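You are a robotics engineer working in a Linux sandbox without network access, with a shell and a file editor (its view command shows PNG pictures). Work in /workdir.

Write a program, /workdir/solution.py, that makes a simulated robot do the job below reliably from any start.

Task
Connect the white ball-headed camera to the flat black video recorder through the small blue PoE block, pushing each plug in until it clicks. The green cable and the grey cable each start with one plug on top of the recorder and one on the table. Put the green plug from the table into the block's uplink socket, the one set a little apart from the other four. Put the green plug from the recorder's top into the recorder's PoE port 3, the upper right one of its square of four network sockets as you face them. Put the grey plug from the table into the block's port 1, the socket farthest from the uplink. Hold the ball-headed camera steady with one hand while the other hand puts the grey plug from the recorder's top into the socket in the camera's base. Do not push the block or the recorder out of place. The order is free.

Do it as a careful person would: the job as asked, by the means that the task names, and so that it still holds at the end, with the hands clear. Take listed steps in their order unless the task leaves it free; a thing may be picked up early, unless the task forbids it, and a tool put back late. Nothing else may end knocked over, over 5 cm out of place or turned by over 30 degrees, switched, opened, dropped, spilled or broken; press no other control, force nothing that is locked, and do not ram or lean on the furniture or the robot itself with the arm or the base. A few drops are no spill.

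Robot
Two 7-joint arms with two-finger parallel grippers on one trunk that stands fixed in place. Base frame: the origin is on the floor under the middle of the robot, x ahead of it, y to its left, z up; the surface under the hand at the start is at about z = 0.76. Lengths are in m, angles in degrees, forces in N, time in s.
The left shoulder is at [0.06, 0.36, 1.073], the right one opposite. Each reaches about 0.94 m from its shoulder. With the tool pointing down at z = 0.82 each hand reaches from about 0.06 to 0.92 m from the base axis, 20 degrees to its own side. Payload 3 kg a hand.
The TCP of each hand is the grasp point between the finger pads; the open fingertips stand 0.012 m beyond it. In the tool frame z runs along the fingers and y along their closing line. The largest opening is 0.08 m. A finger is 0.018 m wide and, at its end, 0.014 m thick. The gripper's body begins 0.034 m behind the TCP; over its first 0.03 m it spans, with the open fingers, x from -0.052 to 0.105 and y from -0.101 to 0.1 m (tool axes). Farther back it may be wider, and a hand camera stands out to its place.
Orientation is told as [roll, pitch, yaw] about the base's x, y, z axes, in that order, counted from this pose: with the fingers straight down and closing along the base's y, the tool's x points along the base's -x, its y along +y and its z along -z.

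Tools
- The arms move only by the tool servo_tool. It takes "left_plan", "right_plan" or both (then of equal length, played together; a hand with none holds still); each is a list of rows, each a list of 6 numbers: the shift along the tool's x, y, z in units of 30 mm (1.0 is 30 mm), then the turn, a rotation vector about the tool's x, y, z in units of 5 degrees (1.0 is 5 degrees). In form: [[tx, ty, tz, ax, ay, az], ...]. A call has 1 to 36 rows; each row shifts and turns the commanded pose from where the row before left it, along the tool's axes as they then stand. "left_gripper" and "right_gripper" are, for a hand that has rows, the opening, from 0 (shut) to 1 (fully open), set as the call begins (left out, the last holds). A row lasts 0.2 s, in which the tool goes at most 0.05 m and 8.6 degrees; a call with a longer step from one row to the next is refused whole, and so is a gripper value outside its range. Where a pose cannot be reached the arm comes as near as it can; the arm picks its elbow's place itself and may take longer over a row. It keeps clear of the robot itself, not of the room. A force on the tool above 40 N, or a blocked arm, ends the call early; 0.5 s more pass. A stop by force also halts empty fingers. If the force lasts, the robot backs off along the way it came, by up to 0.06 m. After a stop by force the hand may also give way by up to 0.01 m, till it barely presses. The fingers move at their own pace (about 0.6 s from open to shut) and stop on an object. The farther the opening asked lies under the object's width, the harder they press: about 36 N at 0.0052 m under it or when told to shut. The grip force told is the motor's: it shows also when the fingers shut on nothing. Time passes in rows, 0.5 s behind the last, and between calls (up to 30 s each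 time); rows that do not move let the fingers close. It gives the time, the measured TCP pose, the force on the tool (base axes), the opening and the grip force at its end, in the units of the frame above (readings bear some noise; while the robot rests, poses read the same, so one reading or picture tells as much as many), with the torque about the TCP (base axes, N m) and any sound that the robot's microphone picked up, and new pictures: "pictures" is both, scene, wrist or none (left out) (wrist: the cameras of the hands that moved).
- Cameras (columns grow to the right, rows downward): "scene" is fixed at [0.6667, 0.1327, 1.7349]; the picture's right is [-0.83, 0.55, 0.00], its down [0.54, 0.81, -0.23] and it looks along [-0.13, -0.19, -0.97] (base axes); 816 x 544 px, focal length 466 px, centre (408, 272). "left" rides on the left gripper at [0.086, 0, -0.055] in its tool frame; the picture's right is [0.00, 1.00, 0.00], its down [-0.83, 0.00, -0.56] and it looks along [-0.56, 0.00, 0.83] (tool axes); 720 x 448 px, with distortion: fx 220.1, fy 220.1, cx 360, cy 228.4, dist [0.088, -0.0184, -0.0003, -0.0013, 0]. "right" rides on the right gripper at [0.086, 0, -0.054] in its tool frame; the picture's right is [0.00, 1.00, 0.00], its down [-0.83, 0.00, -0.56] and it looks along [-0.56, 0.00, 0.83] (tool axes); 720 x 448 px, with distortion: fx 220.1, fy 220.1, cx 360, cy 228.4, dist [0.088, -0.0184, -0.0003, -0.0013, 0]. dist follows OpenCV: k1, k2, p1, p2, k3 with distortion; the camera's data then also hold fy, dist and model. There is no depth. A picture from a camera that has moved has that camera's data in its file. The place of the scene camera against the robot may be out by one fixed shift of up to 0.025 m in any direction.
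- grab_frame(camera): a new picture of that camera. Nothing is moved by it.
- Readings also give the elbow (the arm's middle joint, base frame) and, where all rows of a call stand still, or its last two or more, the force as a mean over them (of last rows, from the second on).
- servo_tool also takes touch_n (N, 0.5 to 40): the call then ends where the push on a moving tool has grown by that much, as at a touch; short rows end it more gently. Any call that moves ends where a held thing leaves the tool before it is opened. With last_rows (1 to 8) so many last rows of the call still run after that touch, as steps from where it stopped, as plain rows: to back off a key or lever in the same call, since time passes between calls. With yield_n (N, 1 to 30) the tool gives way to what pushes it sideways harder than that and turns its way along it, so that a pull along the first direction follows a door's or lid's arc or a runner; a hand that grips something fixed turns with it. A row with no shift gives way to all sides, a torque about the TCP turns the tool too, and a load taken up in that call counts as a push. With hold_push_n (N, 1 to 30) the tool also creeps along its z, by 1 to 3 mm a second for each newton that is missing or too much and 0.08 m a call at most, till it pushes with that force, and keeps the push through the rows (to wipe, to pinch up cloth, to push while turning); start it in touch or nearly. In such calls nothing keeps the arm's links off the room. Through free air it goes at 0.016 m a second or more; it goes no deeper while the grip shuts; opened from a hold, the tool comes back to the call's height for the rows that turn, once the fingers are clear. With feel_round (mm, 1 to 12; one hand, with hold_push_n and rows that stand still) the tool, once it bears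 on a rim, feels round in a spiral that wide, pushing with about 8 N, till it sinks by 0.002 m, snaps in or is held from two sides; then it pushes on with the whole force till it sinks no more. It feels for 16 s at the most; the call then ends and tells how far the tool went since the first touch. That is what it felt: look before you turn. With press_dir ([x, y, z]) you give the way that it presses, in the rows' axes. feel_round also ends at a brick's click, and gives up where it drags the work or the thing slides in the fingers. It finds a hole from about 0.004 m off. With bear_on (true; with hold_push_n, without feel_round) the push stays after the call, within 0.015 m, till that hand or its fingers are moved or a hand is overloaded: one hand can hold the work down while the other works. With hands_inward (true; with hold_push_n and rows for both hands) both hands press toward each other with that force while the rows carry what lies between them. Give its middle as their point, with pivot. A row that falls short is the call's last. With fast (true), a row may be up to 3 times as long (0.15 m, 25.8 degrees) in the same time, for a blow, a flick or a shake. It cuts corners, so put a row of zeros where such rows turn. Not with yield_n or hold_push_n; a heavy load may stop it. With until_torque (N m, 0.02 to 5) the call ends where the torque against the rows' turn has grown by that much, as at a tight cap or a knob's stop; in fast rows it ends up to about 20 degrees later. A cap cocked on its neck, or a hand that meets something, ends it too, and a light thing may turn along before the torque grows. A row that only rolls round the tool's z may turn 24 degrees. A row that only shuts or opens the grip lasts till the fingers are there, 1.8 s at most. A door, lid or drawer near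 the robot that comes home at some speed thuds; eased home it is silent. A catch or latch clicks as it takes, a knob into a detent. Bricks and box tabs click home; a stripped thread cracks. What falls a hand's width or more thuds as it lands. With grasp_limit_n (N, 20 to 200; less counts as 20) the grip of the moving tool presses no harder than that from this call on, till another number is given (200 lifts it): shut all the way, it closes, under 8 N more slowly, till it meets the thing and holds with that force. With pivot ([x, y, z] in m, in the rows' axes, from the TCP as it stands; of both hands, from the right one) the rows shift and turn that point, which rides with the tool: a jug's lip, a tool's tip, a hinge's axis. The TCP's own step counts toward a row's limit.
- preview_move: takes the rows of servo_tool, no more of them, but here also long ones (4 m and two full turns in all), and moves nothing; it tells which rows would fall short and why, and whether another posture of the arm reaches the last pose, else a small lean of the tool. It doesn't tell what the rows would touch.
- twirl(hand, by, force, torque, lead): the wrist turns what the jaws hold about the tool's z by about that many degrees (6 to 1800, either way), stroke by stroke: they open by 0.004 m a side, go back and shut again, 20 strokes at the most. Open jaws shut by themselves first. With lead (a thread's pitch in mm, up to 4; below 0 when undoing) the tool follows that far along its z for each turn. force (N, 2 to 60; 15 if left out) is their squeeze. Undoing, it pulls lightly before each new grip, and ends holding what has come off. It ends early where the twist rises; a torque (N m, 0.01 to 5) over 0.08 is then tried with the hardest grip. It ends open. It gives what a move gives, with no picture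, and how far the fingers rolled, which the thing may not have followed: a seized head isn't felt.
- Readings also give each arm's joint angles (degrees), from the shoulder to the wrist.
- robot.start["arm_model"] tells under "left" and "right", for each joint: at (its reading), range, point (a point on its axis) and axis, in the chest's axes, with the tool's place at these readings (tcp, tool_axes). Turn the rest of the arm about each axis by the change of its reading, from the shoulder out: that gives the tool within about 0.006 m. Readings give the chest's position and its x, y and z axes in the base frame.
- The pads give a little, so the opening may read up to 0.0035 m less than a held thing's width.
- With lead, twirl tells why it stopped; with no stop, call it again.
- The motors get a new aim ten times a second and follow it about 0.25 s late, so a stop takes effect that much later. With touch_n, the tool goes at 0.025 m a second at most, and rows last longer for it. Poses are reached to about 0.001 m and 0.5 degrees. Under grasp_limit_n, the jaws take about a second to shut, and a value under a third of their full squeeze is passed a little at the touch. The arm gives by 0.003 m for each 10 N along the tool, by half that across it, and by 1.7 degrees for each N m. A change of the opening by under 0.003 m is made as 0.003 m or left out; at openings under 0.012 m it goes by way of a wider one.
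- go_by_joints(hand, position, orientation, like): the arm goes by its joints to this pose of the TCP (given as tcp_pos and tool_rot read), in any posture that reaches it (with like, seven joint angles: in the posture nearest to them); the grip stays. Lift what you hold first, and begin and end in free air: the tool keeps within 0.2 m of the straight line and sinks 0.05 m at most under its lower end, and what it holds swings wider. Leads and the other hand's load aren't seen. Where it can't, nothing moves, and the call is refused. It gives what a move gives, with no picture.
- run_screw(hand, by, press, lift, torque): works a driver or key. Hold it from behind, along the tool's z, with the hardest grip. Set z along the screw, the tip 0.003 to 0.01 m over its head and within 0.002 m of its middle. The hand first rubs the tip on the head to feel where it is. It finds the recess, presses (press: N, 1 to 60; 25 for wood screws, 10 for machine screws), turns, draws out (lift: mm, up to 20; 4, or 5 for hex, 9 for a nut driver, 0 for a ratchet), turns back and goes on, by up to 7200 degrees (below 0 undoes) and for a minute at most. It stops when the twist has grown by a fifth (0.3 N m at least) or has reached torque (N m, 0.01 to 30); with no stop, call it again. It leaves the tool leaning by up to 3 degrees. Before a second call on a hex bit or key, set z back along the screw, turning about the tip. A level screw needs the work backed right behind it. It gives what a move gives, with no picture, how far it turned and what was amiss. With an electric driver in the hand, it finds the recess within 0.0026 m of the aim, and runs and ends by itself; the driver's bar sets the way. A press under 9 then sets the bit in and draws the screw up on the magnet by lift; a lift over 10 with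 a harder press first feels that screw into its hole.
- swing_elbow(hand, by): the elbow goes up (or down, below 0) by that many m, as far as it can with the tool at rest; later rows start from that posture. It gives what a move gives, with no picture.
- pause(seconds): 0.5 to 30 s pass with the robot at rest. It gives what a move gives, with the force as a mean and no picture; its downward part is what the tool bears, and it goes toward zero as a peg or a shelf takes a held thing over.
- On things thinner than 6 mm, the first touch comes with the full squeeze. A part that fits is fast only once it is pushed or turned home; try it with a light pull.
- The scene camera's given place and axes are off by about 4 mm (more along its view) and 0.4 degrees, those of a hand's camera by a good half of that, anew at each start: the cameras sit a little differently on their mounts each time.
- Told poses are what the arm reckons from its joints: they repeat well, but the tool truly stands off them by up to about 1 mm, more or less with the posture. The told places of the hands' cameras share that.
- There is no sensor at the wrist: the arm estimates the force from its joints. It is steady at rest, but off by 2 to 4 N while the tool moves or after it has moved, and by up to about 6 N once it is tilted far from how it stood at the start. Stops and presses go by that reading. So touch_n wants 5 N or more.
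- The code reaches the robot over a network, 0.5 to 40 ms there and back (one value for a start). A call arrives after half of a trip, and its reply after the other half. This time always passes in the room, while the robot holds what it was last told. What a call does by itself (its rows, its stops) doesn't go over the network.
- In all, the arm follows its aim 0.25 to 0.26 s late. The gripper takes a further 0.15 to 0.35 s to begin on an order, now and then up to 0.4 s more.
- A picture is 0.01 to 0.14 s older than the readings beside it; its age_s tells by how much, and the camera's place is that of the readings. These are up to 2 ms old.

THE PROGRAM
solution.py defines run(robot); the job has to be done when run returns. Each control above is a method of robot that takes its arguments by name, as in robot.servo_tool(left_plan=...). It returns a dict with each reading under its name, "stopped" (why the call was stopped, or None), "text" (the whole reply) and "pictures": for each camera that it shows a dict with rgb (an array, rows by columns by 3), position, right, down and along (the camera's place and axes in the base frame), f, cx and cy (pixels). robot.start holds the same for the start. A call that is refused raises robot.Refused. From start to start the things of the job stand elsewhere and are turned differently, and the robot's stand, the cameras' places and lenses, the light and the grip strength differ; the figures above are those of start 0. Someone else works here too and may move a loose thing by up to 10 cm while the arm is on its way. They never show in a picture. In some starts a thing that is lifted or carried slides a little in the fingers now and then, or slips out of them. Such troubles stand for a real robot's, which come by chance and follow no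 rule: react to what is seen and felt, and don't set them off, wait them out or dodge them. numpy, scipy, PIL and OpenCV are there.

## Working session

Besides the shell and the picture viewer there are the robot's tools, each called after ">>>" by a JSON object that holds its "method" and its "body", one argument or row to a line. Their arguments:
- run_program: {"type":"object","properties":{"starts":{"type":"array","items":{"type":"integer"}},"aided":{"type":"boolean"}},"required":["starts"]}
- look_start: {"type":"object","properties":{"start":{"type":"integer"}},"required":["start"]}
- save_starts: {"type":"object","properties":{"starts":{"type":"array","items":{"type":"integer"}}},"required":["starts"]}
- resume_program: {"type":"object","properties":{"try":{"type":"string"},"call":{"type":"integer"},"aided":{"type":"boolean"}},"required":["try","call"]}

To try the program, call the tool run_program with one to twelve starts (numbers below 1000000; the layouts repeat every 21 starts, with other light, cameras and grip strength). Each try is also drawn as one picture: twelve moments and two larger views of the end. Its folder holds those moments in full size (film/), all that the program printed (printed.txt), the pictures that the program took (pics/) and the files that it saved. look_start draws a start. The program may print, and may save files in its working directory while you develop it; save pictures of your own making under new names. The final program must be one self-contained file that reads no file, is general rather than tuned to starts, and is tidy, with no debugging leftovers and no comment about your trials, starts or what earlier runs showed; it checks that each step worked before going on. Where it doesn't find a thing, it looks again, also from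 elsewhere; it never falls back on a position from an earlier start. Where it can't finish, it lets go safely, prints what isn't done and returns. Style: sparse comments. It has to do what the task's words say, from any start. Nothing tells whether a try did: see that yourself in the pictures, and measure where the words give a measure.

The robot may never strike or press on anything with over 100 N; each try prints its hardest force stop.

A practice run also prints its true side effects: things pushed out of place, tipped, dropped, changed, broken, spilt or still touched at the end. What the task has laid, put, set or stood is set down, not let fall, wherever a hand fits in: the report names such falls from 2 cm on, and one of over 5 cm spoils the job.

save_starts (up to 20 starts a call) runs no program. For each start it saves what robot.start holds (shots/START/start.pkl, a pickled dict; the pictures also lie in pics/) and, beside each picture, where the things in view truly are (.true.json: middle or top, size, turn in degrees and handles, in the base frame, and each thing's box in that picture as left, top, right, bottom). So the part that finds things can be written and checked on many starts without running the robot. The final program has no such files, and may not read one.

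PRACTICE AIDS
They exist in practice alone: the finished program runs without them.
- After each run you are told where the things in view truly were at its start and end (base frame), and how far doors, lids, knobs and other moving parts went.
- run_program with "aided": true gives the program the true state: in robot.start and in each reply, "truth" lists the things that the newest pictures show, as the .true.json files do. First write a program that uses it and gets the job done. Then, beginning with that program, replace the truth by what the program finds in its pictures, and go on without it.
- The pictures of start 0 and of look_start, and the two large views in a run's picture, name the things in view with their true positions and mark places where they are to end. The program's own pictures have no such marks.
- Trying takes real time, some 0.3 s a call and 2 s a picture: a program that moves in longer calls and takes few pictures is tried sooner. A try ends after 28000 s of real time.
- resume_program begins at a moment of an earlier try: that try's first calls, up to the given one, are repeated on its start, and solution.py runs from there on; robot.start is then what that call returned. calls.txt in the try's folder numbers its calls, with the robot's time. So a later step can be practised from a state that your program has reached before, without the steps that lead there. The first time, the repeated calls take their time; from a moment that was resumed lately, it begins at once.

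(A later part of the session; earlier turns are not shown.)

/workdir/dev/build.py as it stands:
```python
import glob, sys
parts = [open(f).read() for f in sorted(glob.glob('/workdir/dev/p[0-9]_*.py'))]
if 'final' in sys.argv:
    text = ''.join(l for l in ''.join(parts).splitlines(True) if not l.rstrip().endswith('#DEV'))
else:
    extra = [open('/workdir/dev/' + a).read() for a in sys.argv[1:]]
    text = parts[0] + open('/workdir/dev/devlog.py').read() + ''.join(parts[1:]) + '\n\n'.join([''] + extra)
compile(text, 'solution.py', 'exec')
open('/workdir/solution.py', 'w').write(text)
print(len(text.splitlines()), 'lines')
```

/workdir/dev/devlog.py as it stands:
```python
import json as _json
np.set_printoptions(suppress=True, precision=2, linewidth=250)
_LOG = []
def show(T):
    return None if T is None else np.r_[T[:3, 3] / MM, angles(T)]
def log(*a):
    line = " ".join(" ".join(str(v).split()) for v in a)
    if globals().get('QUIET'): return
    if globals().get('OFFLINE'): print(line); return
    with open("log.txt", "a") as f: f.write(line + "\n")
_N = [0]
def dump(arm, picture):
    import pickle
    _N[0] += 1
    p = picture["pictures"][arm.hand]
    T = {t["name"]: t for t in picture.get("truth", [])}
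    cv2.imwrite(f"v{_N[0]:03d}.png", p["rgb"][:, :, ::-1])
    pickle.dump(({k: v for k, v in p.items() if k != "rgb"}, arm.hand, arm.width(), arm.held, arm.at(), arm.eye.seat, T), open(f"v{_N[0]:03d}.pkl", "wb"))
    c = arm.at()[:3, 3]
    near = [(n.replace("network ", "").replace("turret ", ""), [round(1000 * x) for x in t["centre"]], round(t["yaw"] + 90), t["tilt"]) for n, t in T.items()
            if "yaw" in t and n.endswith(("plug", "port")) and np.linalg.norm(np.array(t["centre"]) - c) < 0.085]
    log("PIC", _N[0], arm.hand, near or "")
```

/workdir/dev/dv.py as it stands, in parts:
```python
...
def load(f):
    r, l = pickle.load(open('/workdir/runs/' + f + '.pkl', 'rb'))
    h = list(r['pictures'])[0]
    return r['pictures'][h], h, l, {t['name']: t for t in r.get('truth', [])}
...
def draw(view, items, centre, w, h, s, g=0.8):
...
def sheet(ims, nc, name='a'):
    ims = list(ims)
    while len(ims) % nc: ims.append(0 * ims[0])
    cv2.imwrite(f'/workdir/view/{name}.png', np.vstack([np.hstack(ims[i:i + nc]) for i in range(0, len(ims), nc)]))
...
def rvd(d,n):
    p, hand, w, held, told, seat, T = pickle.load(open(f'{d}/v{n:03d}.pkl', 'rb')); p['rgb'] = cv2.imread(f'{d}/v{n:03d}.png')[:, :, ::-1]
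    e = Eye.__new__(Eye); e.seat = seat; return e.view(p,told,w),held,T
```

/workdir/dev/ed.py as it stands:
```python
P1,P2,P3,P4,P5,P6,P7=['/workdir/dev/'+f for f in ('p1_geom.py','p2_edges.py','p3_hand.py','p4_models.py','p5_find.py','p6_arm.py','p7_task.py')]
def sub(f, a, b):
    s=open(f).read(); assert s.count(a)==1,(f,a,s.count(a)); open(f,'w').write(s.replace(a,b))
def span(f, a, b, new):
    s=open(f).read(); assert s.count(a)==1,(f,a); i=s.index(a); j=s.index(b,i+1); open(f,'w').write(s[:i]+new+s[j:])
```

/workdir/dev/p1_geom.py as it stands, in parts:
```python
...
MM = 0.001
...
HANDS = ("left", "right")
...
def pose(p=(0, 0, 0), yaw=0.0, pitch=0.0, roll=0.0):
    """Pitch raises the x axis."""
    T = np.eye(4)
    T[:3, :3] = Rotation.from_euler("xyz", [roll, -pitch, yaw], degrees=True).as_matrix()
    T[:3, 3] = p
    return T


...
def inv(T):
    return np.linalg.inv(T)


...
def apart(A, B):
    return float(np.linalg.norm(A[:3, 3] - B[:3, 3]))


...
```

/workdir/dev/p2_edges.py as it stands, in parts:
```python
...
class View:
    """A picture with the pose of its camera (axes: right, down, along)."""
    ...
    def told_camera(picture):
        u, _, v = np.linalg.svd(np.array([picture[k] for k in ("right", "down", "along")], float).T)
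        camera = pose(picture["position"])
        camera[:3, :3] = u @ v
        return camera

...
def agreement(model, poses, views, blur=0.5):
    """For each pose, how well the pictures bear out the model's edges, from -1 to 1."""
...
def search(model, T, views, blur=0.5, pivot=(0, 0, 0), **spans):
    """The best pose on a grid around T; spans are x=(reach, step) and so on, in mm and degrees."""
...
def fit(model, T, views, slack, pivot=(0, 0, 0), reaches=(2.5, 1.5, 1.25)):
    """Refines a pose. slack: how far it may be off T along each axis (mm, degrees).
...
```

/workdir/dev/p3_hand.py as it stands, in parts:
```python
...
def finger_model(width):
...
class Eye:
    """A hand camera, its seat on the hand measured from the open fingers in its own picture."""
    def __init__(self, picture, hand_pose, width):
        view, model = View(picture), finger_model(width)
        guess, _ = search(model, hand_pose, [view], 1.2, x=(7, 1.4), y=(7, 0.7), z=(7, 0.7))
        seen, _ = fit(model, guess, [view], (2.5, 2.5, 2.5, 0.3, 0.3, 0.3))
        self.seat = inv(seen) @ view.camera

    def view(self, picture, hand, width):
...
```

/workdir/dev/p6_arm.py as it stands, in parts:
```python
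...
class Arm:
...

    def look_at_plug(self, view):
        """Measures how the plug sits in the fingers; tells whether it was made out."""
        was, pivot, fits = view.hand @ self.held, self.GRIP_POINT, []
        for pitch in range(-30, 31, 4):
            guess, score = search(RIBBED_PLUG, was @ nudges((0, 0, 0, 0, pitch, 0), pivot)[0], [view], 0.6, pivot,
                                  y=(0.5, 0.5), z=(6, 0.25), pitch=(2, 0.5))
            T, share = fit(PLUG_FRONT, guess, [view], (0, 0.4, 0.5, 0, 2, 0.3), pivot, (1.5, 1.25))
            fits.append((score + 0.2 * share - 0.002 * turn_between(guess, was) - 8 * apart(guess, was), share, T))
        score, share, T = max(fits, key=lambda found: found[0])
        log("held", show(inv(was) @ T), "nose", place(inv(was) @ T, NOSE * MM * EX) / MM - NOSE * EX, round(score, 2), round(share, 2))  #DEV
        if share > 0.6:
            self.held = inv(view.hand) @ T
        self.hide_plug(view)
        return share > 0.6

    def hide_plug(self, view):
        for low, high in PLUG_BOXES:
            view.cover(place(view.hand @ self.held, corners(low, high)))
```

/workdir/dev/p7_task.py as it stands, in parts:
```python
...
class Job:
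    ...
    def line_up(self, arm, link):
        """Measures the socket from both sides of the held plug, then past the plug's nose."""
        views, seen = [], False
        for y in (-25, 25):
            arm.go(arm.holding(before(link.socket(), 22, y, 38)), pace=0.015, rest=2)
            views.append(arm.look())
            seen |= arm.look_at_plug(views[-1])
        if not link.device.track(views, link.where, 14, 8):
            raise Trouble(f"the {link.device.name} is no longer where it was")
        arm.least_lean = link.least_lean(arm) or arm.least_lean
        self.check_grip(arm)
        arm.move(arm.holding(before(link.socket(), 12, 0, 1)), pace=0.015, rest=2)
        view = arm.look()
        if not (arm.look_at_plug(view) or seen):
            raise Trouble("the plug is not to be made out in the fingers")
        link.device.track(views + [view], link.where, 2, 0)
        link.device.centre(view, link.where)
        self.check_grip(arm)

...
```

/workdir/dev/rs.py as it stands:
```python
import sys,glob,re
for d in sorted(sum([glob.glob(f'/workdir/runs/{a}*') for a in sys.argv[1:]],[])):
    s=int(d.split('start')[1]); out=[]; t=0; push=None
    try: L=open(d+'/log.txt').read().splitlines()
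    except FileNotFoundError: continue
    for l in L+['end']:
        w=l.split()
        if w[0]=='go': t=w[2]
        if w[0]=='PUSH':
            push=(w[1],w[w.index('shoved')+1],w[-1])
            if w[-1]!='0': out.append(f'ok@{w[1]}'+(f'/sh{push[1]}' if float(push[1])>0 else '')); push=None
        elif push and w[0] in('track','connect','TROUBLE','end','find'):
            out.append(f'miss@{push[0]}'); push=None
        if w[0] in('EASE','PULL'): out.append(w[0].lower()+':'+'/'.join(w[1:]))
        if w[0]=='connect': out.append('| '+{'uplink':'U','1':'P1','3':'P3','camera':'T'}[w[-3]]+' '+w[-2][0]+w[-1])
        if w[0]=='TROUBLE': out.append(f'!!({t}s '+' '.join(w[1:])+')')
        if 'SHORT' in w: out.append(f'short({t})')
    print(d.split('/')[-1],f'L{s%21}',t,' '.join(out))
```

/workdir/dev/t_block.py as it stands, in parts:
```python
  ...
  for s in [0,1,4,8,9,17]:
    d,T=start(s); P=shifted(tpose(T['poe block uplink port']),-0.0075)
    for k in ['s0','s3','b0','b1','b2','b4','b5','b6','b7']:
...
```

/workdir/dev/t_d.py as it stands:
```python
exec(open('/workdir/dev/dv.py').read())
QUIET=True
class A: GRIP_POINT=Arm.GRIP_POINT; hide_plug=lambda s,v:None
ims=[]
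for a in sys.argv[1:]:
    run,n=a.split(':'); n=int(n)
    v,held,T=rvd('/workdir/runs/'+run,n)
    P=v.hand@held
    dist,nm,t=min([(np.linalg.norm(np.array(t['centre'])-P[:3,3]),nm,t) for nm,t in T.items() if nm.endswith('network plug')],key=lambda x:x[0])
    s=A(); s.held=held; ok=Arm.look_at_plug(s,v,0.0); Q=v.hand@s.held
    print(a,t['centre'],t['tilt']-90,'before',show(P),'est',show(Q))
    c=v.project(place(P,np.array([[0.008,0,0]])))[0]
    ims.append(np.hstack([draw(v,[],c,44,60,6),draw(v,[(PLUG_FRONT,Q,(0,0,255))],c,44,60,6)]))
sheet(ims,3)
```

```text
truly, parts that move: first grey network plug latch turns from 0 (shut) to 8 (open) degrees: -0 at the start, -0 to 3.7 on the way, -0 at the end; first green network plug latch turns from 0 (shut) to 8 (open) degrees: -0 at the start, -0 to 2.8 on the way, -0 at the end; turret camera head turns from 0 (shut) to 60 (open) degrees: -0 at the start, -0.1 to -0 on the way, -0.1 at the end; second grey network plug latch turns from 0 (shut) to 8 (open) degrees: -0 at the start, -0 to -0 on the way, -0 at the end; second green network plug latch turns from 0 (shut) to 8 (open) degrees: -0 at the start, -0 to -0 on the way, -0 at the end; first blue network plug latch turns from 0 (shut) to 8 (open) degrees: -0 at the start, -0 to -0 on the way, -0 at the end; second blue network plug latch turns from 0 (shut) to 8 (open) degrees: -0 at the start, -0 to -0 on the way, -0 at the end; first left outlet switch turns from -12 (shut) to 12 (open) degrees: 12 at the start, 12 to 12 on the way, 12 at the end
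Trouble with the green plug from the table in the block's uplink: the plug sits badly in the fingers.
Trouble with the green plug from the table in the block's uplink: the plug sits badly in the fingers.
Trouble with the green plug from the table in the block's uplink: the plug sits badly in the fingers.
Trouble with the green plug from the table in the block's uplink: the plug sits badly in the fingers.
Trouble with the green plug from the table in the block's uplink: the plug sits badly in the fingers.
Trouble with the green plug from the table in the block's uplink: the plug sits badly in the fingers.
Trouble with the green plug from the table in the block's uplink: the plug sits badly in the fingers.
Trouble with the green plug from the table in the block's uplink: the plug sits badly in the fingers.
NOT done: the green plug from the table in the block's uplink
```

```bash
cd /workdir; python3 dev/rs.py 027 | grep -v start75 | cut -c1-420; grep -E "^(find|plug)" runs/027_start75/log.txt | head -32 | cut -c1-100
```

```text
027_start72 L9 236.7 | U l14 ok@14/sh0.2 | P1 l14 ok@14 | P3 r14 ok@14 | T r20 ok@14
027_start73 L10 248.2 | U l14 ok@14/sh0.5 | P1 l14 miss@8 ok@14/sh1.4 | P3 r14 ok@14 | T r20 ok@14
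027_start74 L11 248.1 | U l14 ok@14/sh1.5 | P1 l14 ok@14/sh1.0 | P3 r14 ok@14 | T r20 miss@8 ok@14
027_start76 L13 330.7 | U l14 !!(30.3s the plug sits badly in the fingers) short(36.0) | P1 l14 ok@14/sh1.1 | P3 r14 !!(128.3s the plug sits badly in the fingers) short(135.1) | T r20 ok@15 | U l14 ok@14/sh1.8 | P3 r14 ok@14
027_start77 L14 237.8 | U l14 ok@14 | P1 l14 ok@14/sh0.6 | P3 r14 ok@14 | T r20 ok@14
027_start78 L15 323.7 | U l14 ok@14/sh1.1 | P1 l14 ok@14/sh0.2 | P3 r14 ok@14 | T r20 !!(204.6s the plug sits badly in the fingers) | T r20 ok@15
027_start79 L16 342.6 | U l14 ok@14 | P1 l14 short(77.3) !!(77.3s the plug slipped out of the fingers) | P3 r14 ok@14 | T r20 short(162.5) !!(162.5s the plug slipped out of the fingers) | P1 l14 ok@14/sh0.4 | T r20 short(249.2) !!(249.2s the plug slipped out of the fingers) | T r20 ok@14
027_start84 L0 233.5 | U l14 ok@14/sh1.1 | P1 l14 ok@14/sh2.1 | P3 r14 ok@14 | T r20 ok@14
027_start85 L1 255.9 | U l14 ok@14 | P1 l14 miss@8 ok@14/sh0.8 | P3 r14 miss@4 ok@14 | T r20 ok@14
027_start86 L2 236.3 | U l14 ok@14 | P1 l14 ok@14/sh0.9 | P3 r14 ok@14 | T r20 ok@14
027_start88 L4 588.5 | U l29 !!(29.7s the plug sits badly in the fingers) | P1 l26 ok@14/sh0.5 | P3 r14 ok@15 | T r20 ok@15 | U l29 !!(267.2s the plug sits badly in the fingers) | U l29 !!(315.8s the plug sits badly in the fingers) | U l29 miss@8 !!(376.8s the plug sits badly in the fingers) | U l29 !!(425.7s the plug sits badly in the fingers) | U l29 !!(475.0s the plug sits badly in the fingers) | U l29 !!(523.2s t
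find PoE block [968.29 252.09 763.06 -0.03 -0. 0. ] 0.61
find recorder [ 907.3 -268.54 761.45 36.12 0. 0. ] 0.49
find camera None 0.6
find PoE block [961.06 251.85 763.02 0.99 -0. 0. ] 0.66
find recorder [ 903.89 -266.4 762.78 35.69 -0. 0. ] 0.51
find camera None 0.6
find PoE block [969.71 252.77 761.23 -0.02 -0. -0. ] 0.67
find recorder [ 905.82 -269.53 761.7 35.8 0. -0. ] 0.63
find camera None 0.6
find PoE block [971.88 252.96 760.86 -0.32 -0. -0. ] 0.84
find recorder [ 904.1 -270.55 762.03 35.79 0. -0. ] 0.5
find camera None 0.6
find PoE block [968.93 251.84 762.69 0.28 -0. 0. ] 0.65
find recorder [ 907.5 -269.37 761.3 36.17 0. 0. ] 0.52
find camera None 0.6
find PoE block [961.13 251.67 763.5 0.83 -0. 0. ] 0.69
find recorder [ 904.18 -266.18 762.77 35.7 -0. 0. ] 0.5
find camera None 0.6
find PoE block [971.85 252.46 760.9 -0.21 0. -0. ] 0.63
find recorder [ 905.86 -270.03 761.32 35.72 0. -0. ] 0.63
find camera None 0.6
find PoE block [971.4 252.98 761.04 -0.24 -0. -0. ] 0.85
find recorder [ 905.73 -270.94 761.36 35.9 0. -0. ] 0.55
find camera None 0.6
find PoE block [969.17 251.79 762.69 0.19 -0. 0. ] 0.64
find recorder [ 907.45 -269.29 761.72 36.14 0. -0. ] 0.52
find camera None 0.6
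find PoE block [968.36 251.37 763.29 -0.01 -0. 0. ] 0.62
find recorder [ 903.34 -266.62 762.97 35.71 -0. 0. ] 0.51
find camera None 0.6
find PoE block [970.5 252.46 761.21 -0.1 -0. -0. ] 0.66
find recorder [ 905.77 -269.99 761.64 35.71 0. -0. ] 0.63
```

```bash
cd /workdir; cat > dev/t_eye.py <<'E'
exec(open('/workdir/dev/dv.py').read())
def startpic(d,h):
    p=json.load(open(f'{d}/pics/000_{h}.json')); p['rgb']=cv2.imread(f'{d}/pics/000_{h}.png')[:,:,::-1]; return p
def firsthand(d,h):
    p,hand,w,held,told,seat,T=pickle.load(open(f'{d}/v00{1+(h=="right")}.pkl','rb'))
    return inv(told)@View.told_camera(p), seat
if __name__=='__main__':
  ims=[]
  for d in sys.argv[1:]:
    d='/workdir/runs/'+d
    for h in HANDS:
        told,seat=firsthand(d,h); print(d[-8:],h,show(inv(told)@seat))
        v,_,_=rvd(d,1+(h=='right')); w=0.08
        ims.append(draw(v,[(finger_model(w),v.hand,(0,0,255))],(360,340),560,210,1.4))
  sheet(ims,2)
E
python3 dev/t_eye.py 027_start75 027_start88; cat runs/027_start75/pics/000_left.json | head -c 600
```

```text
_start75 left [0.73 0.99 0.36 0.   0.13 0.16]
_start75 right [ 7.5  -5.4   3.59 -0.65  0.24  0.22]
_start88 left [-0.19 -1.32 -0.45 -0.05  0.12  0.07]
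_start88 right [-0.07 -3.01  5.13 -0.02  0.14  0.06]
{"position": [0.3666, 0.2588, 1.16], "right": [0.0001, 1.0, 0.0005], "down": [0.8265, -0.0003, 0.563], "along": [0.563, 0.0004, -0.8265], "f": 220.1, "cx": 360.0, "cy": 228.4, "fy": 220.1, "dist": [0.088, -0.0184, -0.0003, -0.0013, 0], "model": "radial", "age_s": 0.109}
```

View /workdir/view/a.png

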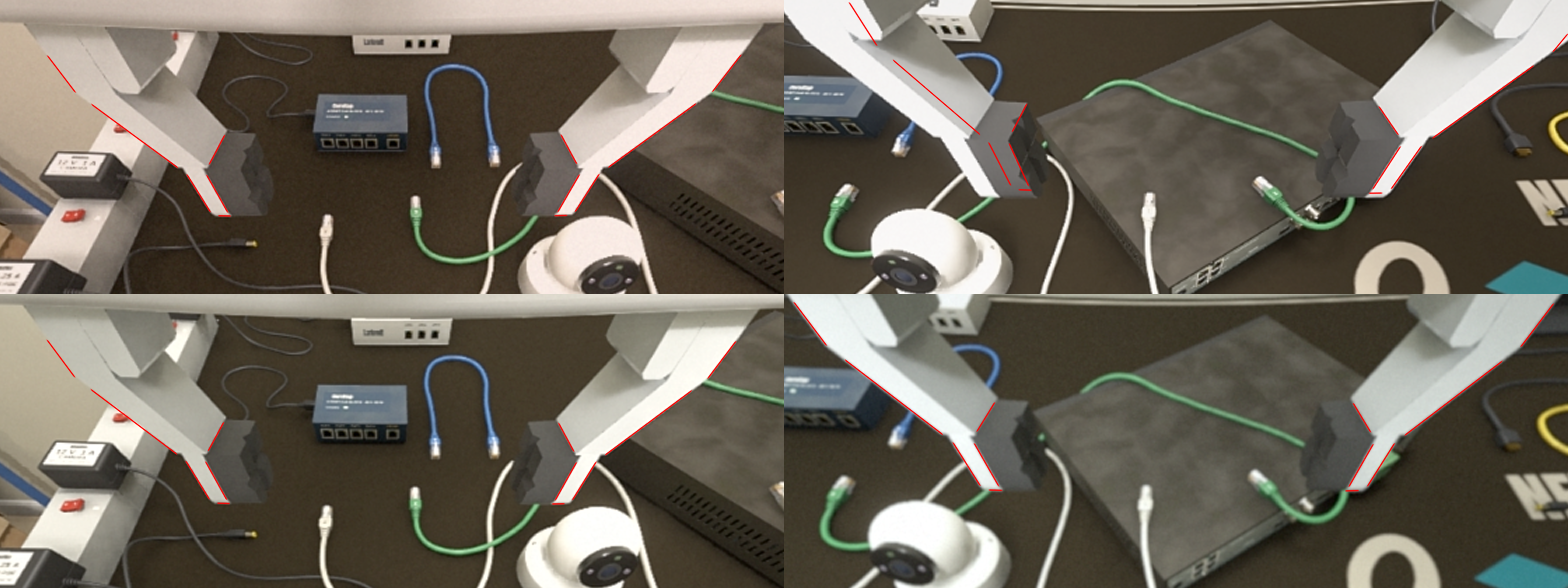

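```bash
cd /workdir; cat > dev/t_eye2.py <<'E'
exec(open('/workdir/dev/t_eye.py').read().split("if __name__")[0])
import multiprocessing as mp
cv2.setNumThreads(1)
def one(a):
    d,h=a
    p=startpic(d,h); told,seat=firsthand(d,h); view=View(p); hand=view.camera@inv(told); model=finger_model(0.08)
    t=time.time()
    guess, s0 = search(model, hand, [view], 1.5, x=(14, 2), y=(14, 1), z=(14, 1))
    guess, s1 = search(model, guess, [view], 1.0, x=(3, 0.5), y=(1.5, 0.5), z=(3, 0.5))
    seen, share = fit(model, guess, [view], (2.5, 2.5, 2.5, 0.3, 0.3, 0.3))
    new=inv(seen)@view.camera
    return d[-11:],h,show(inv(told)@new),apart(new,seat)/MM,s0,s1,share,time.time()-t
D={}
for d in sorted(glob.glob('/workdir/runs/0[12]*')):
    if d[14:17]>='014' and d[14:17]!='025': D[d.split('start')[1]]=d
with mp.Pool(2) as p: R=p.map(one,[(d,h) for d in D.values() for h in HANDS])
A=np.array([np.r_[r[2],r[3:]] for r in R]); print(len(A),'\n',A.std(0),'\n',np.percentile(A,[0,5,50,95,100],axis=0))
for r in R:
    if r[3]>0.5 or r[6]<0.8: print(*r[:3],np.array(r[3:]))
E
python3 dev/t_eye2.py
```

```text
112 
 [2.7  1.93 3.98 0.16 0.1  0.13 4.13 0.12 0.12 0.12 0.01] 
 [[ -3.01  -7.91 -19.2   -0.28  -0.32  -0.34   0.     0.51   0.52   0.42   0.12]
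 [ -2.35  -2.88  -5.89  -0.2   -0.19  -0.16   0.03   0.55   0.57   0.73   0.12]
 [  0.22  -0.23  -0.32  -0.01  -0.01   0.02   0.1    0.76   0.78   0.96   0.13]
 [  3.05   2.48   4.81   0.24   0.14   0.22   0.2    0.88   0.89   1.     0.14]
 [ 15.09   3.85  10.91   0.82   0.19   0.38  26.37   0.89   0.9    1.     0.14]]
/014_start0 left [ 0.82 -1.75 -0.51  0.04  0.07  0.06] [0.04 0.51 0.52 0.73 0.14]
/020_start8 left [ 13.1   -7.24 -16.5   -0.28   0.15   0.11] [26.37  0.62  0.58  0.42  0.14]
016_start22 left [ 14.4   -7.91 -13.78   0.82  -0.31   0.01] [24.08  0.6   0.58  0.5   0.12]
016_start24 left [-1.38 -0.17 -0.52 -0.02  0.09 -0.01] [0.03 0.57 0.57 0.77 0.13]
016_start25 left [ 15.09  -7.41 -19.2    0.49  -0.32  -0.23] [24.8   0.55  0.57  0.54  0.14]
016_start27 left [-1.72 -0.18  2.07  0.    0.04 -0.05] [0.1  0.59 0.59 0.77 0.13]
017_start37 left [ 1.46  2.46 -2.25  0.09  0.   -0.01] [0.16 0.59 0.6  0.73 0.13]
017_start43 left [-0.55  0.43  0.7   0.07  0.18  0.13] [0.13 0.59 0.62 0.77 0.13]
017_start46 left [ 0.22  2.81 -0.96  0.04 -0.03 -0.07] [0.1  0.53 0.54 0.77 0.14]
017_start50 left [ 1.58 -1.26 -0.6  -0.07  0.02 -0.1 ] [0.1  0.56 0.55 0.73 0.14]
/018_start5 left [-0.46 -1.27  0.04  0.15  0.01 -0.04] [0.1  0.59 0.6  0.77 0.14]
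/023_start1 left [ 2.4   0.76 -1.83 -0.07  0.11  0.01] [0.1  0.57 0.6  0.73 0.13]
021_start10 left [-0.15 -0.45  0.92 -0.01  0.11  0.14] [0.05 0.54 0.58 0.73 0.13]
026_start12 left [ 0.27 -1.26 -3.89  0.07 -0.    0.13] [0.13 0.51 0.53 0.77 0.13]
022_start58 left [-0.5  -3.45  2.94  0.03 -0.   -0.03] [0.09 0.58 0.57 0.77 0.13]
022_start71 left [ 1.9   1.42 -0.99  0.02  0.05 -0.06] [0.13 0.6  0.62 0.77 0.13]
/026_start7 left [-0.69  1.78  2.96 -0.11  0.06  0.09] [0.08 0.63 0.62 0.77 0.12]
027_start74 left [ 2.05  0.23 -1.13 -0.02  0.19  0.05] [0.13 0.63 0.63 0.73 0.12]
027_start75 right [ 1.9  -1.35 10.91 -0.11 -0.14  0.17] [10.07  0.79  0.88  1.    0.12]
027_start77 left [ 0.78 -1.59  2.06 -0.04  0.06  0.17] [0.   0.54 0.56 0.77 0.13]
027_start79 left [-2.48  1.04  0.28  0.18  0.1   0.02] [0.04 0.6  0.6  0.73 0.14]
027_start84 left [ 0.49 -0.71 -2.3  -0.09  0.17 -0.11] [0.2  0.57 0.6  0.77 0.13]
027_start85 left [-0.01 -1.19 -6.66  0.09  0.07 -0.06] [0.04 0.59 0.6  0.77 0.14]
```

```bash
cd /workdir; grep -E "^(connect|TROUBLE|PUSH|held|grip|grasp|PIC.*second green|track)" runs/027_start88/log.txt | sed 's/, (.first blue.*//; s/second green plug/G/; s/poe block uplink port/U/; s/nose.*\]//' | awk '/^connect/{p=/uplink/} p' | head -48 | cut -c1-100
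```

```text
connect the green plug from the table in the block's uplink left 29
PIC 3 left [('G', [820, 180, 765], 0, 91)]
grasp 29
PIC 4 left [('G', [820, 180, 765], 0, 91)]
held [-0. -0.08 0.11 -0.01 2.08 0. ]  0.59 0.72
grip 27 -0.2 4.9 -2.9
PIC 5 left [('G', [889, 185, 809], 0, 90), ('U', [943, 209, 774], 0, 90)
held [ 0.17 0.02 -4.61 0. 0.52 0. ]  0.44 0.79
PIC 6 left [('G', [889, 235, 814], 0, 89), ('U', [943, 209, 774], 0, 90)]
held [-0.01 -0.08 -0.02 -0. 0.05 0. ]  0.42 0.71
track PoE block [934.21 208.89 773.72 -0.16 -0.03 0.05] 0.91 2
grip 27 0.3 4.9 1.8
TROUBLE the plug sits badly in the fingers
connect the green plug from the table in the block's uplink left 29
PIC 34 left [('G', [820, 181, 765], 0, 91)]
grasp 29
PIC 35 left [('G', [820, 181, 765], 0, 91)]
held [-0.01 -0.02 0.34 0. 1.73 -0. ]  0.58 0.78
grip 27 -0.2 4.6 -3.8
PIC 36 left [('G', [890, 185, 809], -1, 90), ('U', [944, 209, 774], 0, 90)
held [-0.17 0.63 1.35 0.02 8.95 -0. ]  0.37 0.69
PIC 37 left [('G', [891, 235, 804], -1, 89), ('U', [944, 209, 774], 0, 90)]
held [-0.6 -0.43 -5.99 0.01 -8.1 0. ]  0.36 0.67
track PoE block [934.85 208.99 774.21 -0.49 -0.06 -0.05] 0.84 2
grip 27 0.7 4.6 1.0
TROUBLE the plug sits badly in the fingers
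connect the green plug from the table in the block's uplink left 29
PIC 40 left [('G', [820, 181, 765], 0, 91)]
grasp 29
PIC 41 left [('G', [820, 182, 765], 1, 91)]
held [-0.01 0.05 0.64 0.01 1.31 -0. ]  0.58 0.78
grip 27 -0.8 5.1 -4.0
PIC 42 left [('G', [890, 185, 810], -1, 90), ('U', [944, 209, 774], 0, 90)
held [ 0.16 -0.13 -4.61 -0.03 1.55 0. ]  0.36 0.67
PIC 43 left [('G', [890, 235, 814], 0, 89), ('U', [944, 209, 774], 0, 90)]
held [-0.43 -0.1 -4.3 -0.01 -7.64 -0. ]  0.36 0.56
track PoE block [936.07 209.03 773.78 -0.06 -0.03 0.16] 0.85 2
grip 28 1.8 5.2 0.9
TROUBLE the plug sits badly in the fingers
connect the green plug from the table in the block's uplink left 29
PIC 46 left [('G', [819, 181, 765], 0, 91)]
grasp 29
PIC 47 left [('G', [819, 181, 765], 0, 91)]
held [-0.01 -0.09 0.41 -0.01 0.73 0. ]  0.57 0.72
grip 27 -1.4 4.9 -3.7
PIC 48 left [('G', [890, 185, 810], 0, 90), ('U', [944, 209, 774], 0, 90)
held [-0.1 0.81 0.95 0.04 7.08 -0.01]  0.41 0.67
PIC 49 left [('G', [892, 234, 806], -1, 89), ('U', [944, 209, 774], 0, 90)]
```

```bash
cd /workdir; python3 dev/t_d.py 027_start88:4 027_start88:5 027_start88:36 027_start88:42 027_start88:48 027_start88:50 | cut -c1-170
```

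```text
Traceback (most recent call last):
  File "/workdir/dev/t_d.py", line 10, in <module>
    s=A(); s.held=held; ok=Arm.look_at_plug(s,v,0.0); Q=v.hand@s.held
                           ~~~~~~~~~~~~~~~~^^^^^^^^^
TypeError: Arm.look_at_plug() takes 2 positional arguments but 3 were given
```

```bash
cd /workdir; sed -i 's/look_at_plug(s,v,0.0)/look_at_plug(s,v)/' dev/t_d.py; python3 dev/t_d.py 027_start88:4 027_start88:5 027_start88:36 027_start88:42 027_start88:48 027_start88:50 >/dev/null
```

```text
(no output)
```

View /workdir/view/a.png

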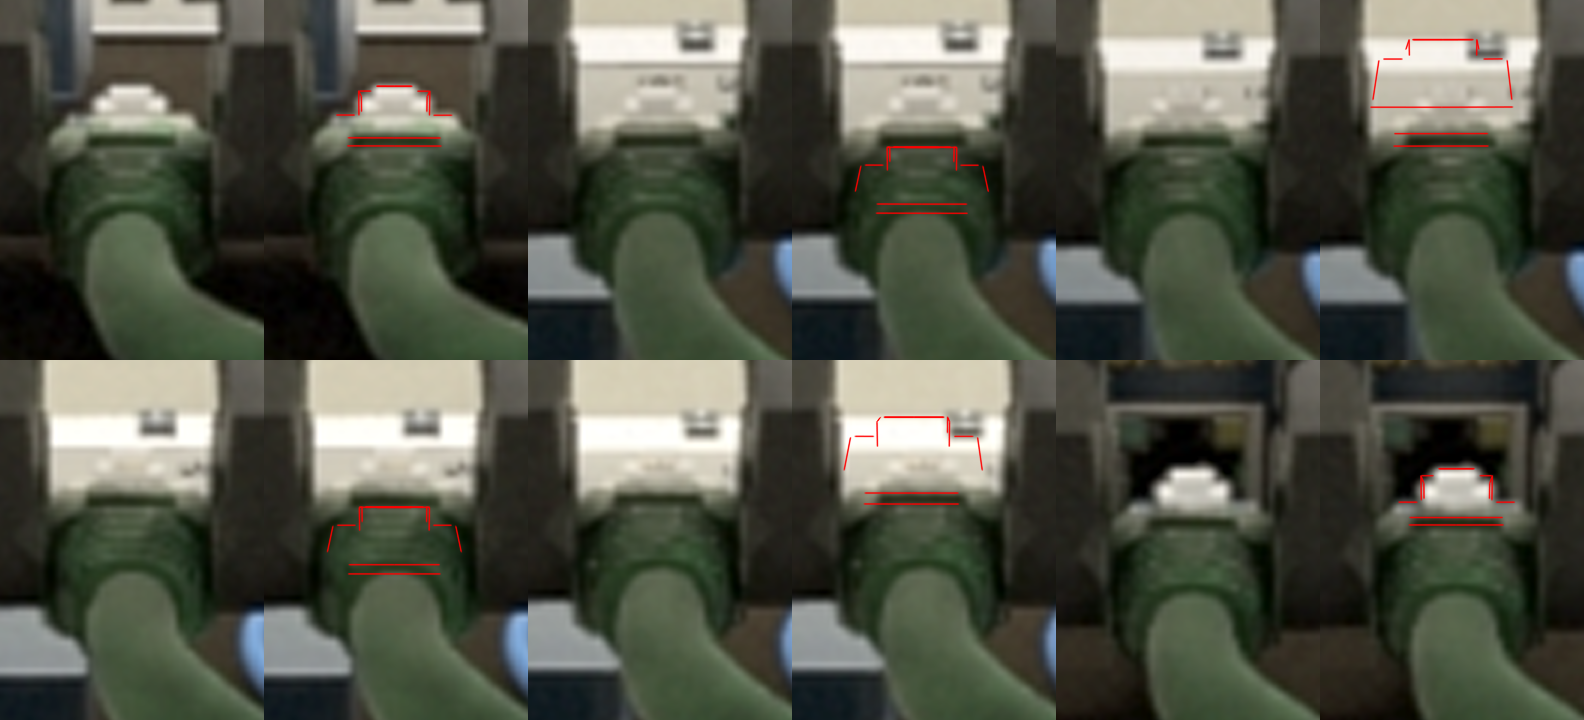

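```bash
cd /workdir; cp /tmp/h2.pkl /tmp/h2_a.pkl; python3 dev/t_h2.py 026 027; python3 - <<'E'
import pickle,numpy as np
np.set_printoptions(precision=2,suppress=True,linewidth=200)
R=pickle.load(open('/tmp/h2_a.pkl','rb'))+[r for r in pickle.load(open('/tmp/h2.pkl','rb')) if r[0]!='027_start75']
R=[r for r in R if not (r[0]=='024_start42' and r[1] in (24,25,40))]
pickle.dump(R,open('/tmp/h2_all.pkl','wb'))
O=[]
for r in R:
    o=r[6]; key=o[:,0]+0.2*o[:,4]-.002*o[:,1]-.008*o[:,2]; k=key.argmax()
    wrong=abs(o[k,8]-r[2])>3.5 or abs(o[k,9]-r[3])>3.2
    moved=abs(r[2]-r[4])>3.5
    O.append((key[k],o[k,4],wrong,moved,r[7]))
    if wrong and o[k,4]>0.6 and key[k]>0.42 or not wrong and key[k]<0.47 and moved: print('WRONG' if wrong else 'right',r[0],r[1],'true',r[2],round(r[3]),'before',round(r[4]),round(r[5]),'est',o[k,[8,9]],'share/key',o[k,4].round(2),key[k].round(2),'elev',r[7])
O=np.array(O)
for t in (0.4,0.45,0.48,0.5,0.55):
    acc=(O[:,0]>t)&(O[:,1]>0.6); print(t,'wrong accepted',(acc&(O[:,2]>0)).sum(),'right rejected',(~acc&(O[:,2]==0)).sum(),'of them moved',(~acc&(O[:,2]==0)&(O[:,3]>0)).sum())
E
```

```text
305
WRONG 019_start4 38 true -2 810 before 0 811 est [  3.31 809.04] share/key 0.92 0.53 elev 10
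WRONG 021_start9 41 true -8 770 before 0 766 est [ -2.06 770.8 ] share/key 0.8 0.54 elev 37
WRONG 022_start67 5 true 1 812 before 0 812 est [  6.49 811.82] share/key 0.62 0.45 elev 6
WRONG 023_start15 41 true -7 767 before 0 765 est [ -3.22 766.2 ] share/key 0.94 0.61 elev 20
right 024_start12 5 true 15 816 before 0 815 est [ 15.9  815.77] share/key 0.79 0.44 elev 10
right 024_start12 33 true 7 814 before 3 813 est [  6.93 812.88] share/key 0.71 0.45 elev 14
WRONG 027_start88 5 true 0 809 before 0 809 est [  0.7  804.56] share/key 0.79 0.44 elev 8
WRONG 027_start88 53 true 0 810 before 0 811 est [  7.02 811.81] share/key 0.69 0.43 elev 7
WRONG 027_start88 60 true 4 812 before 5 807 est [  5.27 807.37] share/key 0.73 0.46 elev 10
WRONG 027_start88 78 true 4 811 before 6 807 est [  4.03 806.71] share/key 0.78 0.47 elev 10
0.4 wrong accepted 10 right rejected 11 of them moved 0
0.45 wrong accepted 6 right rejected 15 of them moved 2
0.48 wrong accepted 3 right rejected 27 of them moved 3
0.5 wrong accepted 3 right rejected 40 of them moved 4
0.55 wrong accepted 1 right rejected 80 of them moved 8
```

```bash
cd /workdir; python3 - <<'E'
exec(open('/workdir/dev/ed.py').read())
sub(P6,"def look_at_plug(self, view):","def look_at_plug(self, view, least=0.5):")
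sub(P6,"""        if share > 0.6:
            self.held = inv(view.hand) @ T
        self.hide_plug(view)
        return share > 0.6
""","""        seen = score > least and share > 0.6
        if seen:
            self.held = inv(view.hand) @ T
        self.hide_plug(view)
        return seen
""")
sub(P7,"if not (arm.look_at_plug(view) or seen):","if not (arm.look_at_plug(view, 0.42) or seen):")
span(P3,"        guess, _ = search(model, hand_pose","        self.seat =",'''        fits = []
        for depth in range(-12, 13, 6):
            guess = pose(depth * MM * view.camera[:3, 2]) @ hand_pose
            guess, _ = search(model, guess, [view], 1.2, x=(7, 1.4), y=(7, 0.7), z=(7, 0.7))
            T, share = fit(model, guess, [view], (2.5, 2.5, 2.5, 0.3, 0.3, 0.3))
            fits.append((share + agreement(model, T[None], [view], 0.8)[0] - 5 * apart(T, hand_pose), T))
        _, seen = max(fits, key=lambda found: found[0])
''')
E
python3 - <<'E'
s=open('/workdir/dev/t_eye2.py').read()
a=s.index("    guess, s0 ="); b=s.index("    return d[-11:]")
s=s[:a]+"    new=Eye(p,hand,0.08).seat; s0=s1=share=1\n"+s[b:]
open('/workdir/dev/t_eye2.py','w').write(s)
E
python3 dev/t_eye2.py; for s in 73 74 85; do echo == $s; grep -E "^(connect|PUSH|held|centre|track|PIC)" runs/027_start$s/log.txt | awk '/^PUSH (8|4)/{p=NR} {L[NR]=$0} /^held/&&p&&p>NR-3{for(i=p-7;i<=p;i++)print L[i]; print ""; p=0}' | sed "s/, ('first blue.*//; s/, ('poe block power.*//" | cut -c1-150; done
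```

```text
112 
 [1.49 1.53 3.02 0.13 0.1  0.13 0.94 0.   0.   0.   0.01] 
 [[-3.01 -3.69 -6.69 -0.26 -0.26 -0.34  0.01  1.    1.    1.    0.21]
 [-2.34 -2.6  -4.62 -0.19 -0.18 -0.17  0.02  1.    1.    1.    0.22]
 [ 0.18 -0.2  -0.09 -0.   -0.02  0.01  0.1   1.    1.    1.    0.23]
 [ 2.41  2.41  5.11  0.23  0.14  0.22  0.18  1.    1.    1.    0.24]
 [ 5.06  3.85 10.91  0.52  0.2   0.37 10.07  1.    1.    1.    0.25]]
027_start75 right [ 1.91 -1.35 10.91 -0.11 -0.14  0.16] [10.07  1.    1.    1.    0.23]
== 73
PIC 17 left [('second grey plug', [801, 348, 773], 0, 89), ('first poe block port', [843, 349, 774], 0, 90)]
held [ 0. -0.03 0.03 -0. 0.08 -0. ] nose [ 0. -0.03 0.06] 0.67 1.0
track PoE block [834.49 349.71 774.16 0.3 0.03 -0.03] 0.8 3
centre [ 0.01 -0. ] 1.0
PIC 18 left [('second grey plug', [816, 349, 772], 0, 89), ('first poe block port', [845, 349, 774], -1, 90)]
PUSH 4 nose [ 3.1 -0.01 -2.4 ] reached 1.2 lag 0.9 shoved 1.9 F [-2.79 1.11 -0.3 ] 0
PIC 19 left [('second grey plug', [820, 349, 772], 0, 89), ('first poe block port', [850, 349, 774], -3, 90)]
PUSH 8 nose [ 7.62 0.41 -1.46] reached 0.5 lag 0.4 shoved 7.2 F [-1.99 1.21 0. ] 0

== 74
held [-0. 0. -0. -0. 0.09 -0. ] nose [-0. 0. 0.03] 0.69 0.88
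track camera [607.91 19.36 770.94 0.31 -0.22 0.01] 0.79 2
PIC 35 right [('first grey plug', [572, 19, 771], 0, 90), ('camera port', [616, 19, 771], 0, 90)]
held [-0. -0.03 0.02 -0.02 0.2 0. ] nose [-0. -0.04 0.1 ] 0.73 0.94
track camera [607.8 19.35 771.02 0.35 -0.25 -0.01] 0.74 3
centre [0.05 0.01] 1.0
PUSH 4 nose [ 2.46 0.79 -1.98] reached 2.5 lag 1.5 shoved 0.0 F [-5.2 1.13 1.58] 0
PUSH 8 nose [ 4.02 0.85 -2.08] reached 4.0 lag 4.0 shoved 0.0 F [-11.11 -0.13 1.85] 0

== 85
PIC 17 left [('second grey plug', [800, 248, 774], 0, 89), ('first poe block port', [843, 249, 774], 0, 90)]
held [-0. -0.01 -0.02 -0. 0.05 -0. ] nose [-0. -0.01 0.01] 0.78 1.0
track PoE block [833.56 248.08 773.43 0.23 0.02 0.14] 0.88 3
centre [-0.17 0.07] 1.0
PIC 18 left [('second grey plug', [816, 249, 773], 0, 89), ('first poe block port', [846, 250, 774], -1, 90)]
PUSH 4 nose [ 3.9 0.33 -1.39] reached 1.2 lag 0.1 shoved 2.7 F [-3.9 0.32 1.7 ] 0
PIC 19 left [('second grey plug', [819, 249, 773], 0, 89), ('first poe block port', [849, 251, 774], -3, 90)]
PUSH 8 nose [ 7.52 0.31 -1.14] reached 0.7 lag 0.5 shoved 6.9 F [-1.7 0.71 2.3 ] 0

PIC 31 right [('first green plug', [565, -304, 827], 35, 90), ('third poe port', [625, -294, 791], 35, 90)]
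held [ 0. 0.01 0.01 0.02 0.14 -0. ] nose [-0. 0.02 0.06] 0.82 1.0
track recorder [ 617.33 -299.35 791.03 35.05 0.08 0.14] 0.83 2
PIC 32 right [('first green plug', [589, -319, 791], 35, 90), ('third poe port', [625, -294, 791], 35, 90)]
held [-0. 0.07 0.06 0.03 0.06 -0. ] nose [-0. 0.09 0.09] 0.81 0.94
track recorder [ 617.07 -299.56 791.32 35.12 0.11 0.14] 0.85 3
centre [ 0.23 -0.09] 0.75
PUSH 4 nose [ 1.21 -0.8 -1.13] reached 1.2 lag 2.8 shoved 0.0 F [-5.81 -0.44 0.81] 0
```

```bash
cd /workdir; python3 dev/build.py >/dev/null; cat > dev/t_miss.py <<'E'
import glob,re,sys,numpy as np
np.set_printoptions(precision=2,suppress=True,linewidth=200)
vec=lambda l,k:np.array([float(x) for x in re.search(re.escape(k)+r'\s*\[([^\]]*)\]',l).group(1).split()])
R=[]
for d in sorted(sum([glob.glob(f'/workdir/runs/{r}*') for r in sys.argv[1:]],[])):
    L=open(d+'/log.txt').read().splitlines()
    for i,l in enumerate(L):
        if l.startswith('connect'): kind=l.split()[-3]; first=True
        if l.startswith('PUSH 4 '):
            g=[x for x in L[i-4:i] if x.startswith('go')][-2:]
            st=np.array([float(x) for x in re.search(r'\[([^\]]*)\]',g[0]).group(1).split()]); c,s=np.cos(np.radians(st[3])),np.sin(np.radians(st[3]))
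            Rm=np.array([[c,s,0],[-s,c,0],[0,0,1]])
            e0,e1=Rm@vec(g[0],'err'),Rm@vec(g[1],'err')
            nxt=[x for x in L[i+1:i+12] if x.startswith(('PUSH','held'))]
            ok=any(x.startswith('PUSH 14') for x in nxt[:2])
            if first: R.append((d[-11:],kind,ok,*e0[1:],*e1[1:],*vec(l,'nose')[1:]))
            first=False
A=np.array([r[2:] for r in R],float); print(len(A),'ok',A[:,0].mean()); print(A[:,1:].mean(0),A[:,1:].std(0)); print('corr y',np.corrcoef(A[:,1],A[:,3])[0,1],'z',np.corrcoef(A[:,2],A[:,4])[0,1])
for r in R:
    if not r[2]: print(*r[:2],np.array(r[3:]))
for lo,hi in((0,.3),(.3,.6),(.6,.8),(.8,3)): k=(abs(A[:,5])>=lo)&(abs(A[:,5])<hi); print('y',lo,hi,k.sum(),A[k,0].mean().round(2))
for lo,hi in((-4,-2.2),(-2.2,-1.7),(-1.7,-1.2),(-1.2,-.7),(-.7,2)): k=(A[:,6]>=lo)&(A[:,6]<hi); print('z',lo,hi,k.sum(),A[k,0].mean().round(2))
E
python3 dev/t_miss.py 016 017 019 020 021 022 023 024 027
```

```text
243 ok 0.9135802469135802
[ 0.03 -0.03 -0.01  0.08  0.   -1.11] [0.33 0.33 0.27 0.27 0.28 0.28]
corr y -0.08131199542422933 z -0.16213698756228248
016_start27 1 [ 0.36 -0.28  0.34 -0.48  0.32 -1.7 ]
/019_start1 1 [-0.33  0.09  0.29 -0.21  0.29 -1.49]
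/019_start2 camera [-0.44 -0.32  0.71 -0.08  0.71 -1.34]
/019_start4 1 [ 0.38  0.29  0.34 -0.51  0.42 -1.77]
020_start10 uplink [ 0.21  0.06 -0.49 -0.13 -0.37 -1.4 ]
020_start12 3 [-0.05  0.7   0.27  0.29  0.26 -0.81]
021_start12 1 [ 0.04 -0.36 -0.24 -0.36 -0.29 -1.41]
021_start12 3 [ 0.39 -0.13 -0.54  0.46 -0.62 -0.72]
/021_start9 camera [-0.47  0.37  0.54 -0.51  0.58 -1.8 ]
022_start55 uplink [ 0.4  -0.34 -0.61  0.27 -0.55 -0.85]
022_start58 1 [ 0.26 -0.24  0.33 -0.14  0.48 -1.29]
/023_start1 1 [-0.18 -0.76 -0.49  0.24 -0.52 -1.  ]
023_start42 1 [ 0.09 -0.11 -0.47 -0.01 -0.52 -1.22]
/024_start3 uplink [-0.08  0.08 -0.32  0.29 -0.28 -0.87]
024_start42 1 [-0.23 -0.47 -0.21  0.03 -0.31 -1.1 ]
/024_start9 1 [ 0.73 -0.19 -0.7   0.81 -0.67 -0.42]
027_start73 1 [ 0.61 -0.18 -0.12 -1.18 -0.01 -2.4 ]
027_start74 camera [-0.11  0.59  0.76 -0.58  0.79 -1.98]
027_start85 1 [-0.39  0.17  0.37 -0.13  0.33 -1.39]
027_start85 3 [ 0.02 -0.04 -0.77  0.15 -0.8  -1.13]
027_start88 uplink [-0.63  0.01 -0.4  -0.09 -0.48 -1.21]
y 0 0.3 175 0.97
y 0.3 0.6 60 0.82
y 0.6 0.8 7 0.43
y 0.8 3 1 0.0
z -4 -2.2 1 0.0
z -2.2 -1.7 4 0.25
z -1.7 -1.2 81 0.89
z -1.2 -0.7 141 0.95
z -0.7 2 16 0.94
```

```bash
cd /workdir; python3 - <<'E'
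import glob,re,numpy as np
np.set_printoptions(precision=1,suppress=True,linewidth=220)
O={0:[],1:[]};H={0:[],1:[]}
for d in sorted(sum([glob.glob(f'/workdir/runs/{r}*') for r in '016 017 018 019 020 021 022 023 024 026 027'.split()],[])):
    L=open(d+'/log.txt').read().splitlines()
    for i,l in enumerate(L):
        if l.startswith('connect'): kind=l.split()[-3]
        if l.startswith('PUSH 4 '):
            nxt=[x for x in L[i+1:i+12] if x.startswith(('PUSH','held'))]
            ok=any(x.startswith('PUSH 14') for x in nxt[:2]); w=l.split()
            (O if kind in('1','uplink') else H)[ok].append(float(w[w.index('reached')+1]))
print('block ok',len(O[1]),np.sort(O[1])[:25],'\nmiss',np.sort(O[0]),'\nheavy ok',np.sort(H[1])[:12],'miss',np.sort(H[0]))
E
```

```text
block ok 145 [1.5 1.5 1.6 1.8 1.8 1.9 1.9 2.  2.  2.2 2.3 2.3 2.3 2.4 2.4 2.4 2.4 2.6 2.6 2.6 2.7 2.8 2.8 2.8 2.8] 
miss [-0.3 -0.1 -0.   0.1  0.6  0.6  0.6  0.7  0.7  0.7  0.8  0.8  0.8  0.9  0.9  1.1  1.2  1.2  1.2  1.2  1.3  1.5  1.8  1.9  2.   2.1  2.1  2.2  2.5] 
heavy ok [2.4 2.4 3.  3.1 3.1 3.2 3.2 3.3 3.3 3.3 3.4 3.4] miss [1.2 2.3 2.5 2.7 3.  3.2 3.3 3.7]
```

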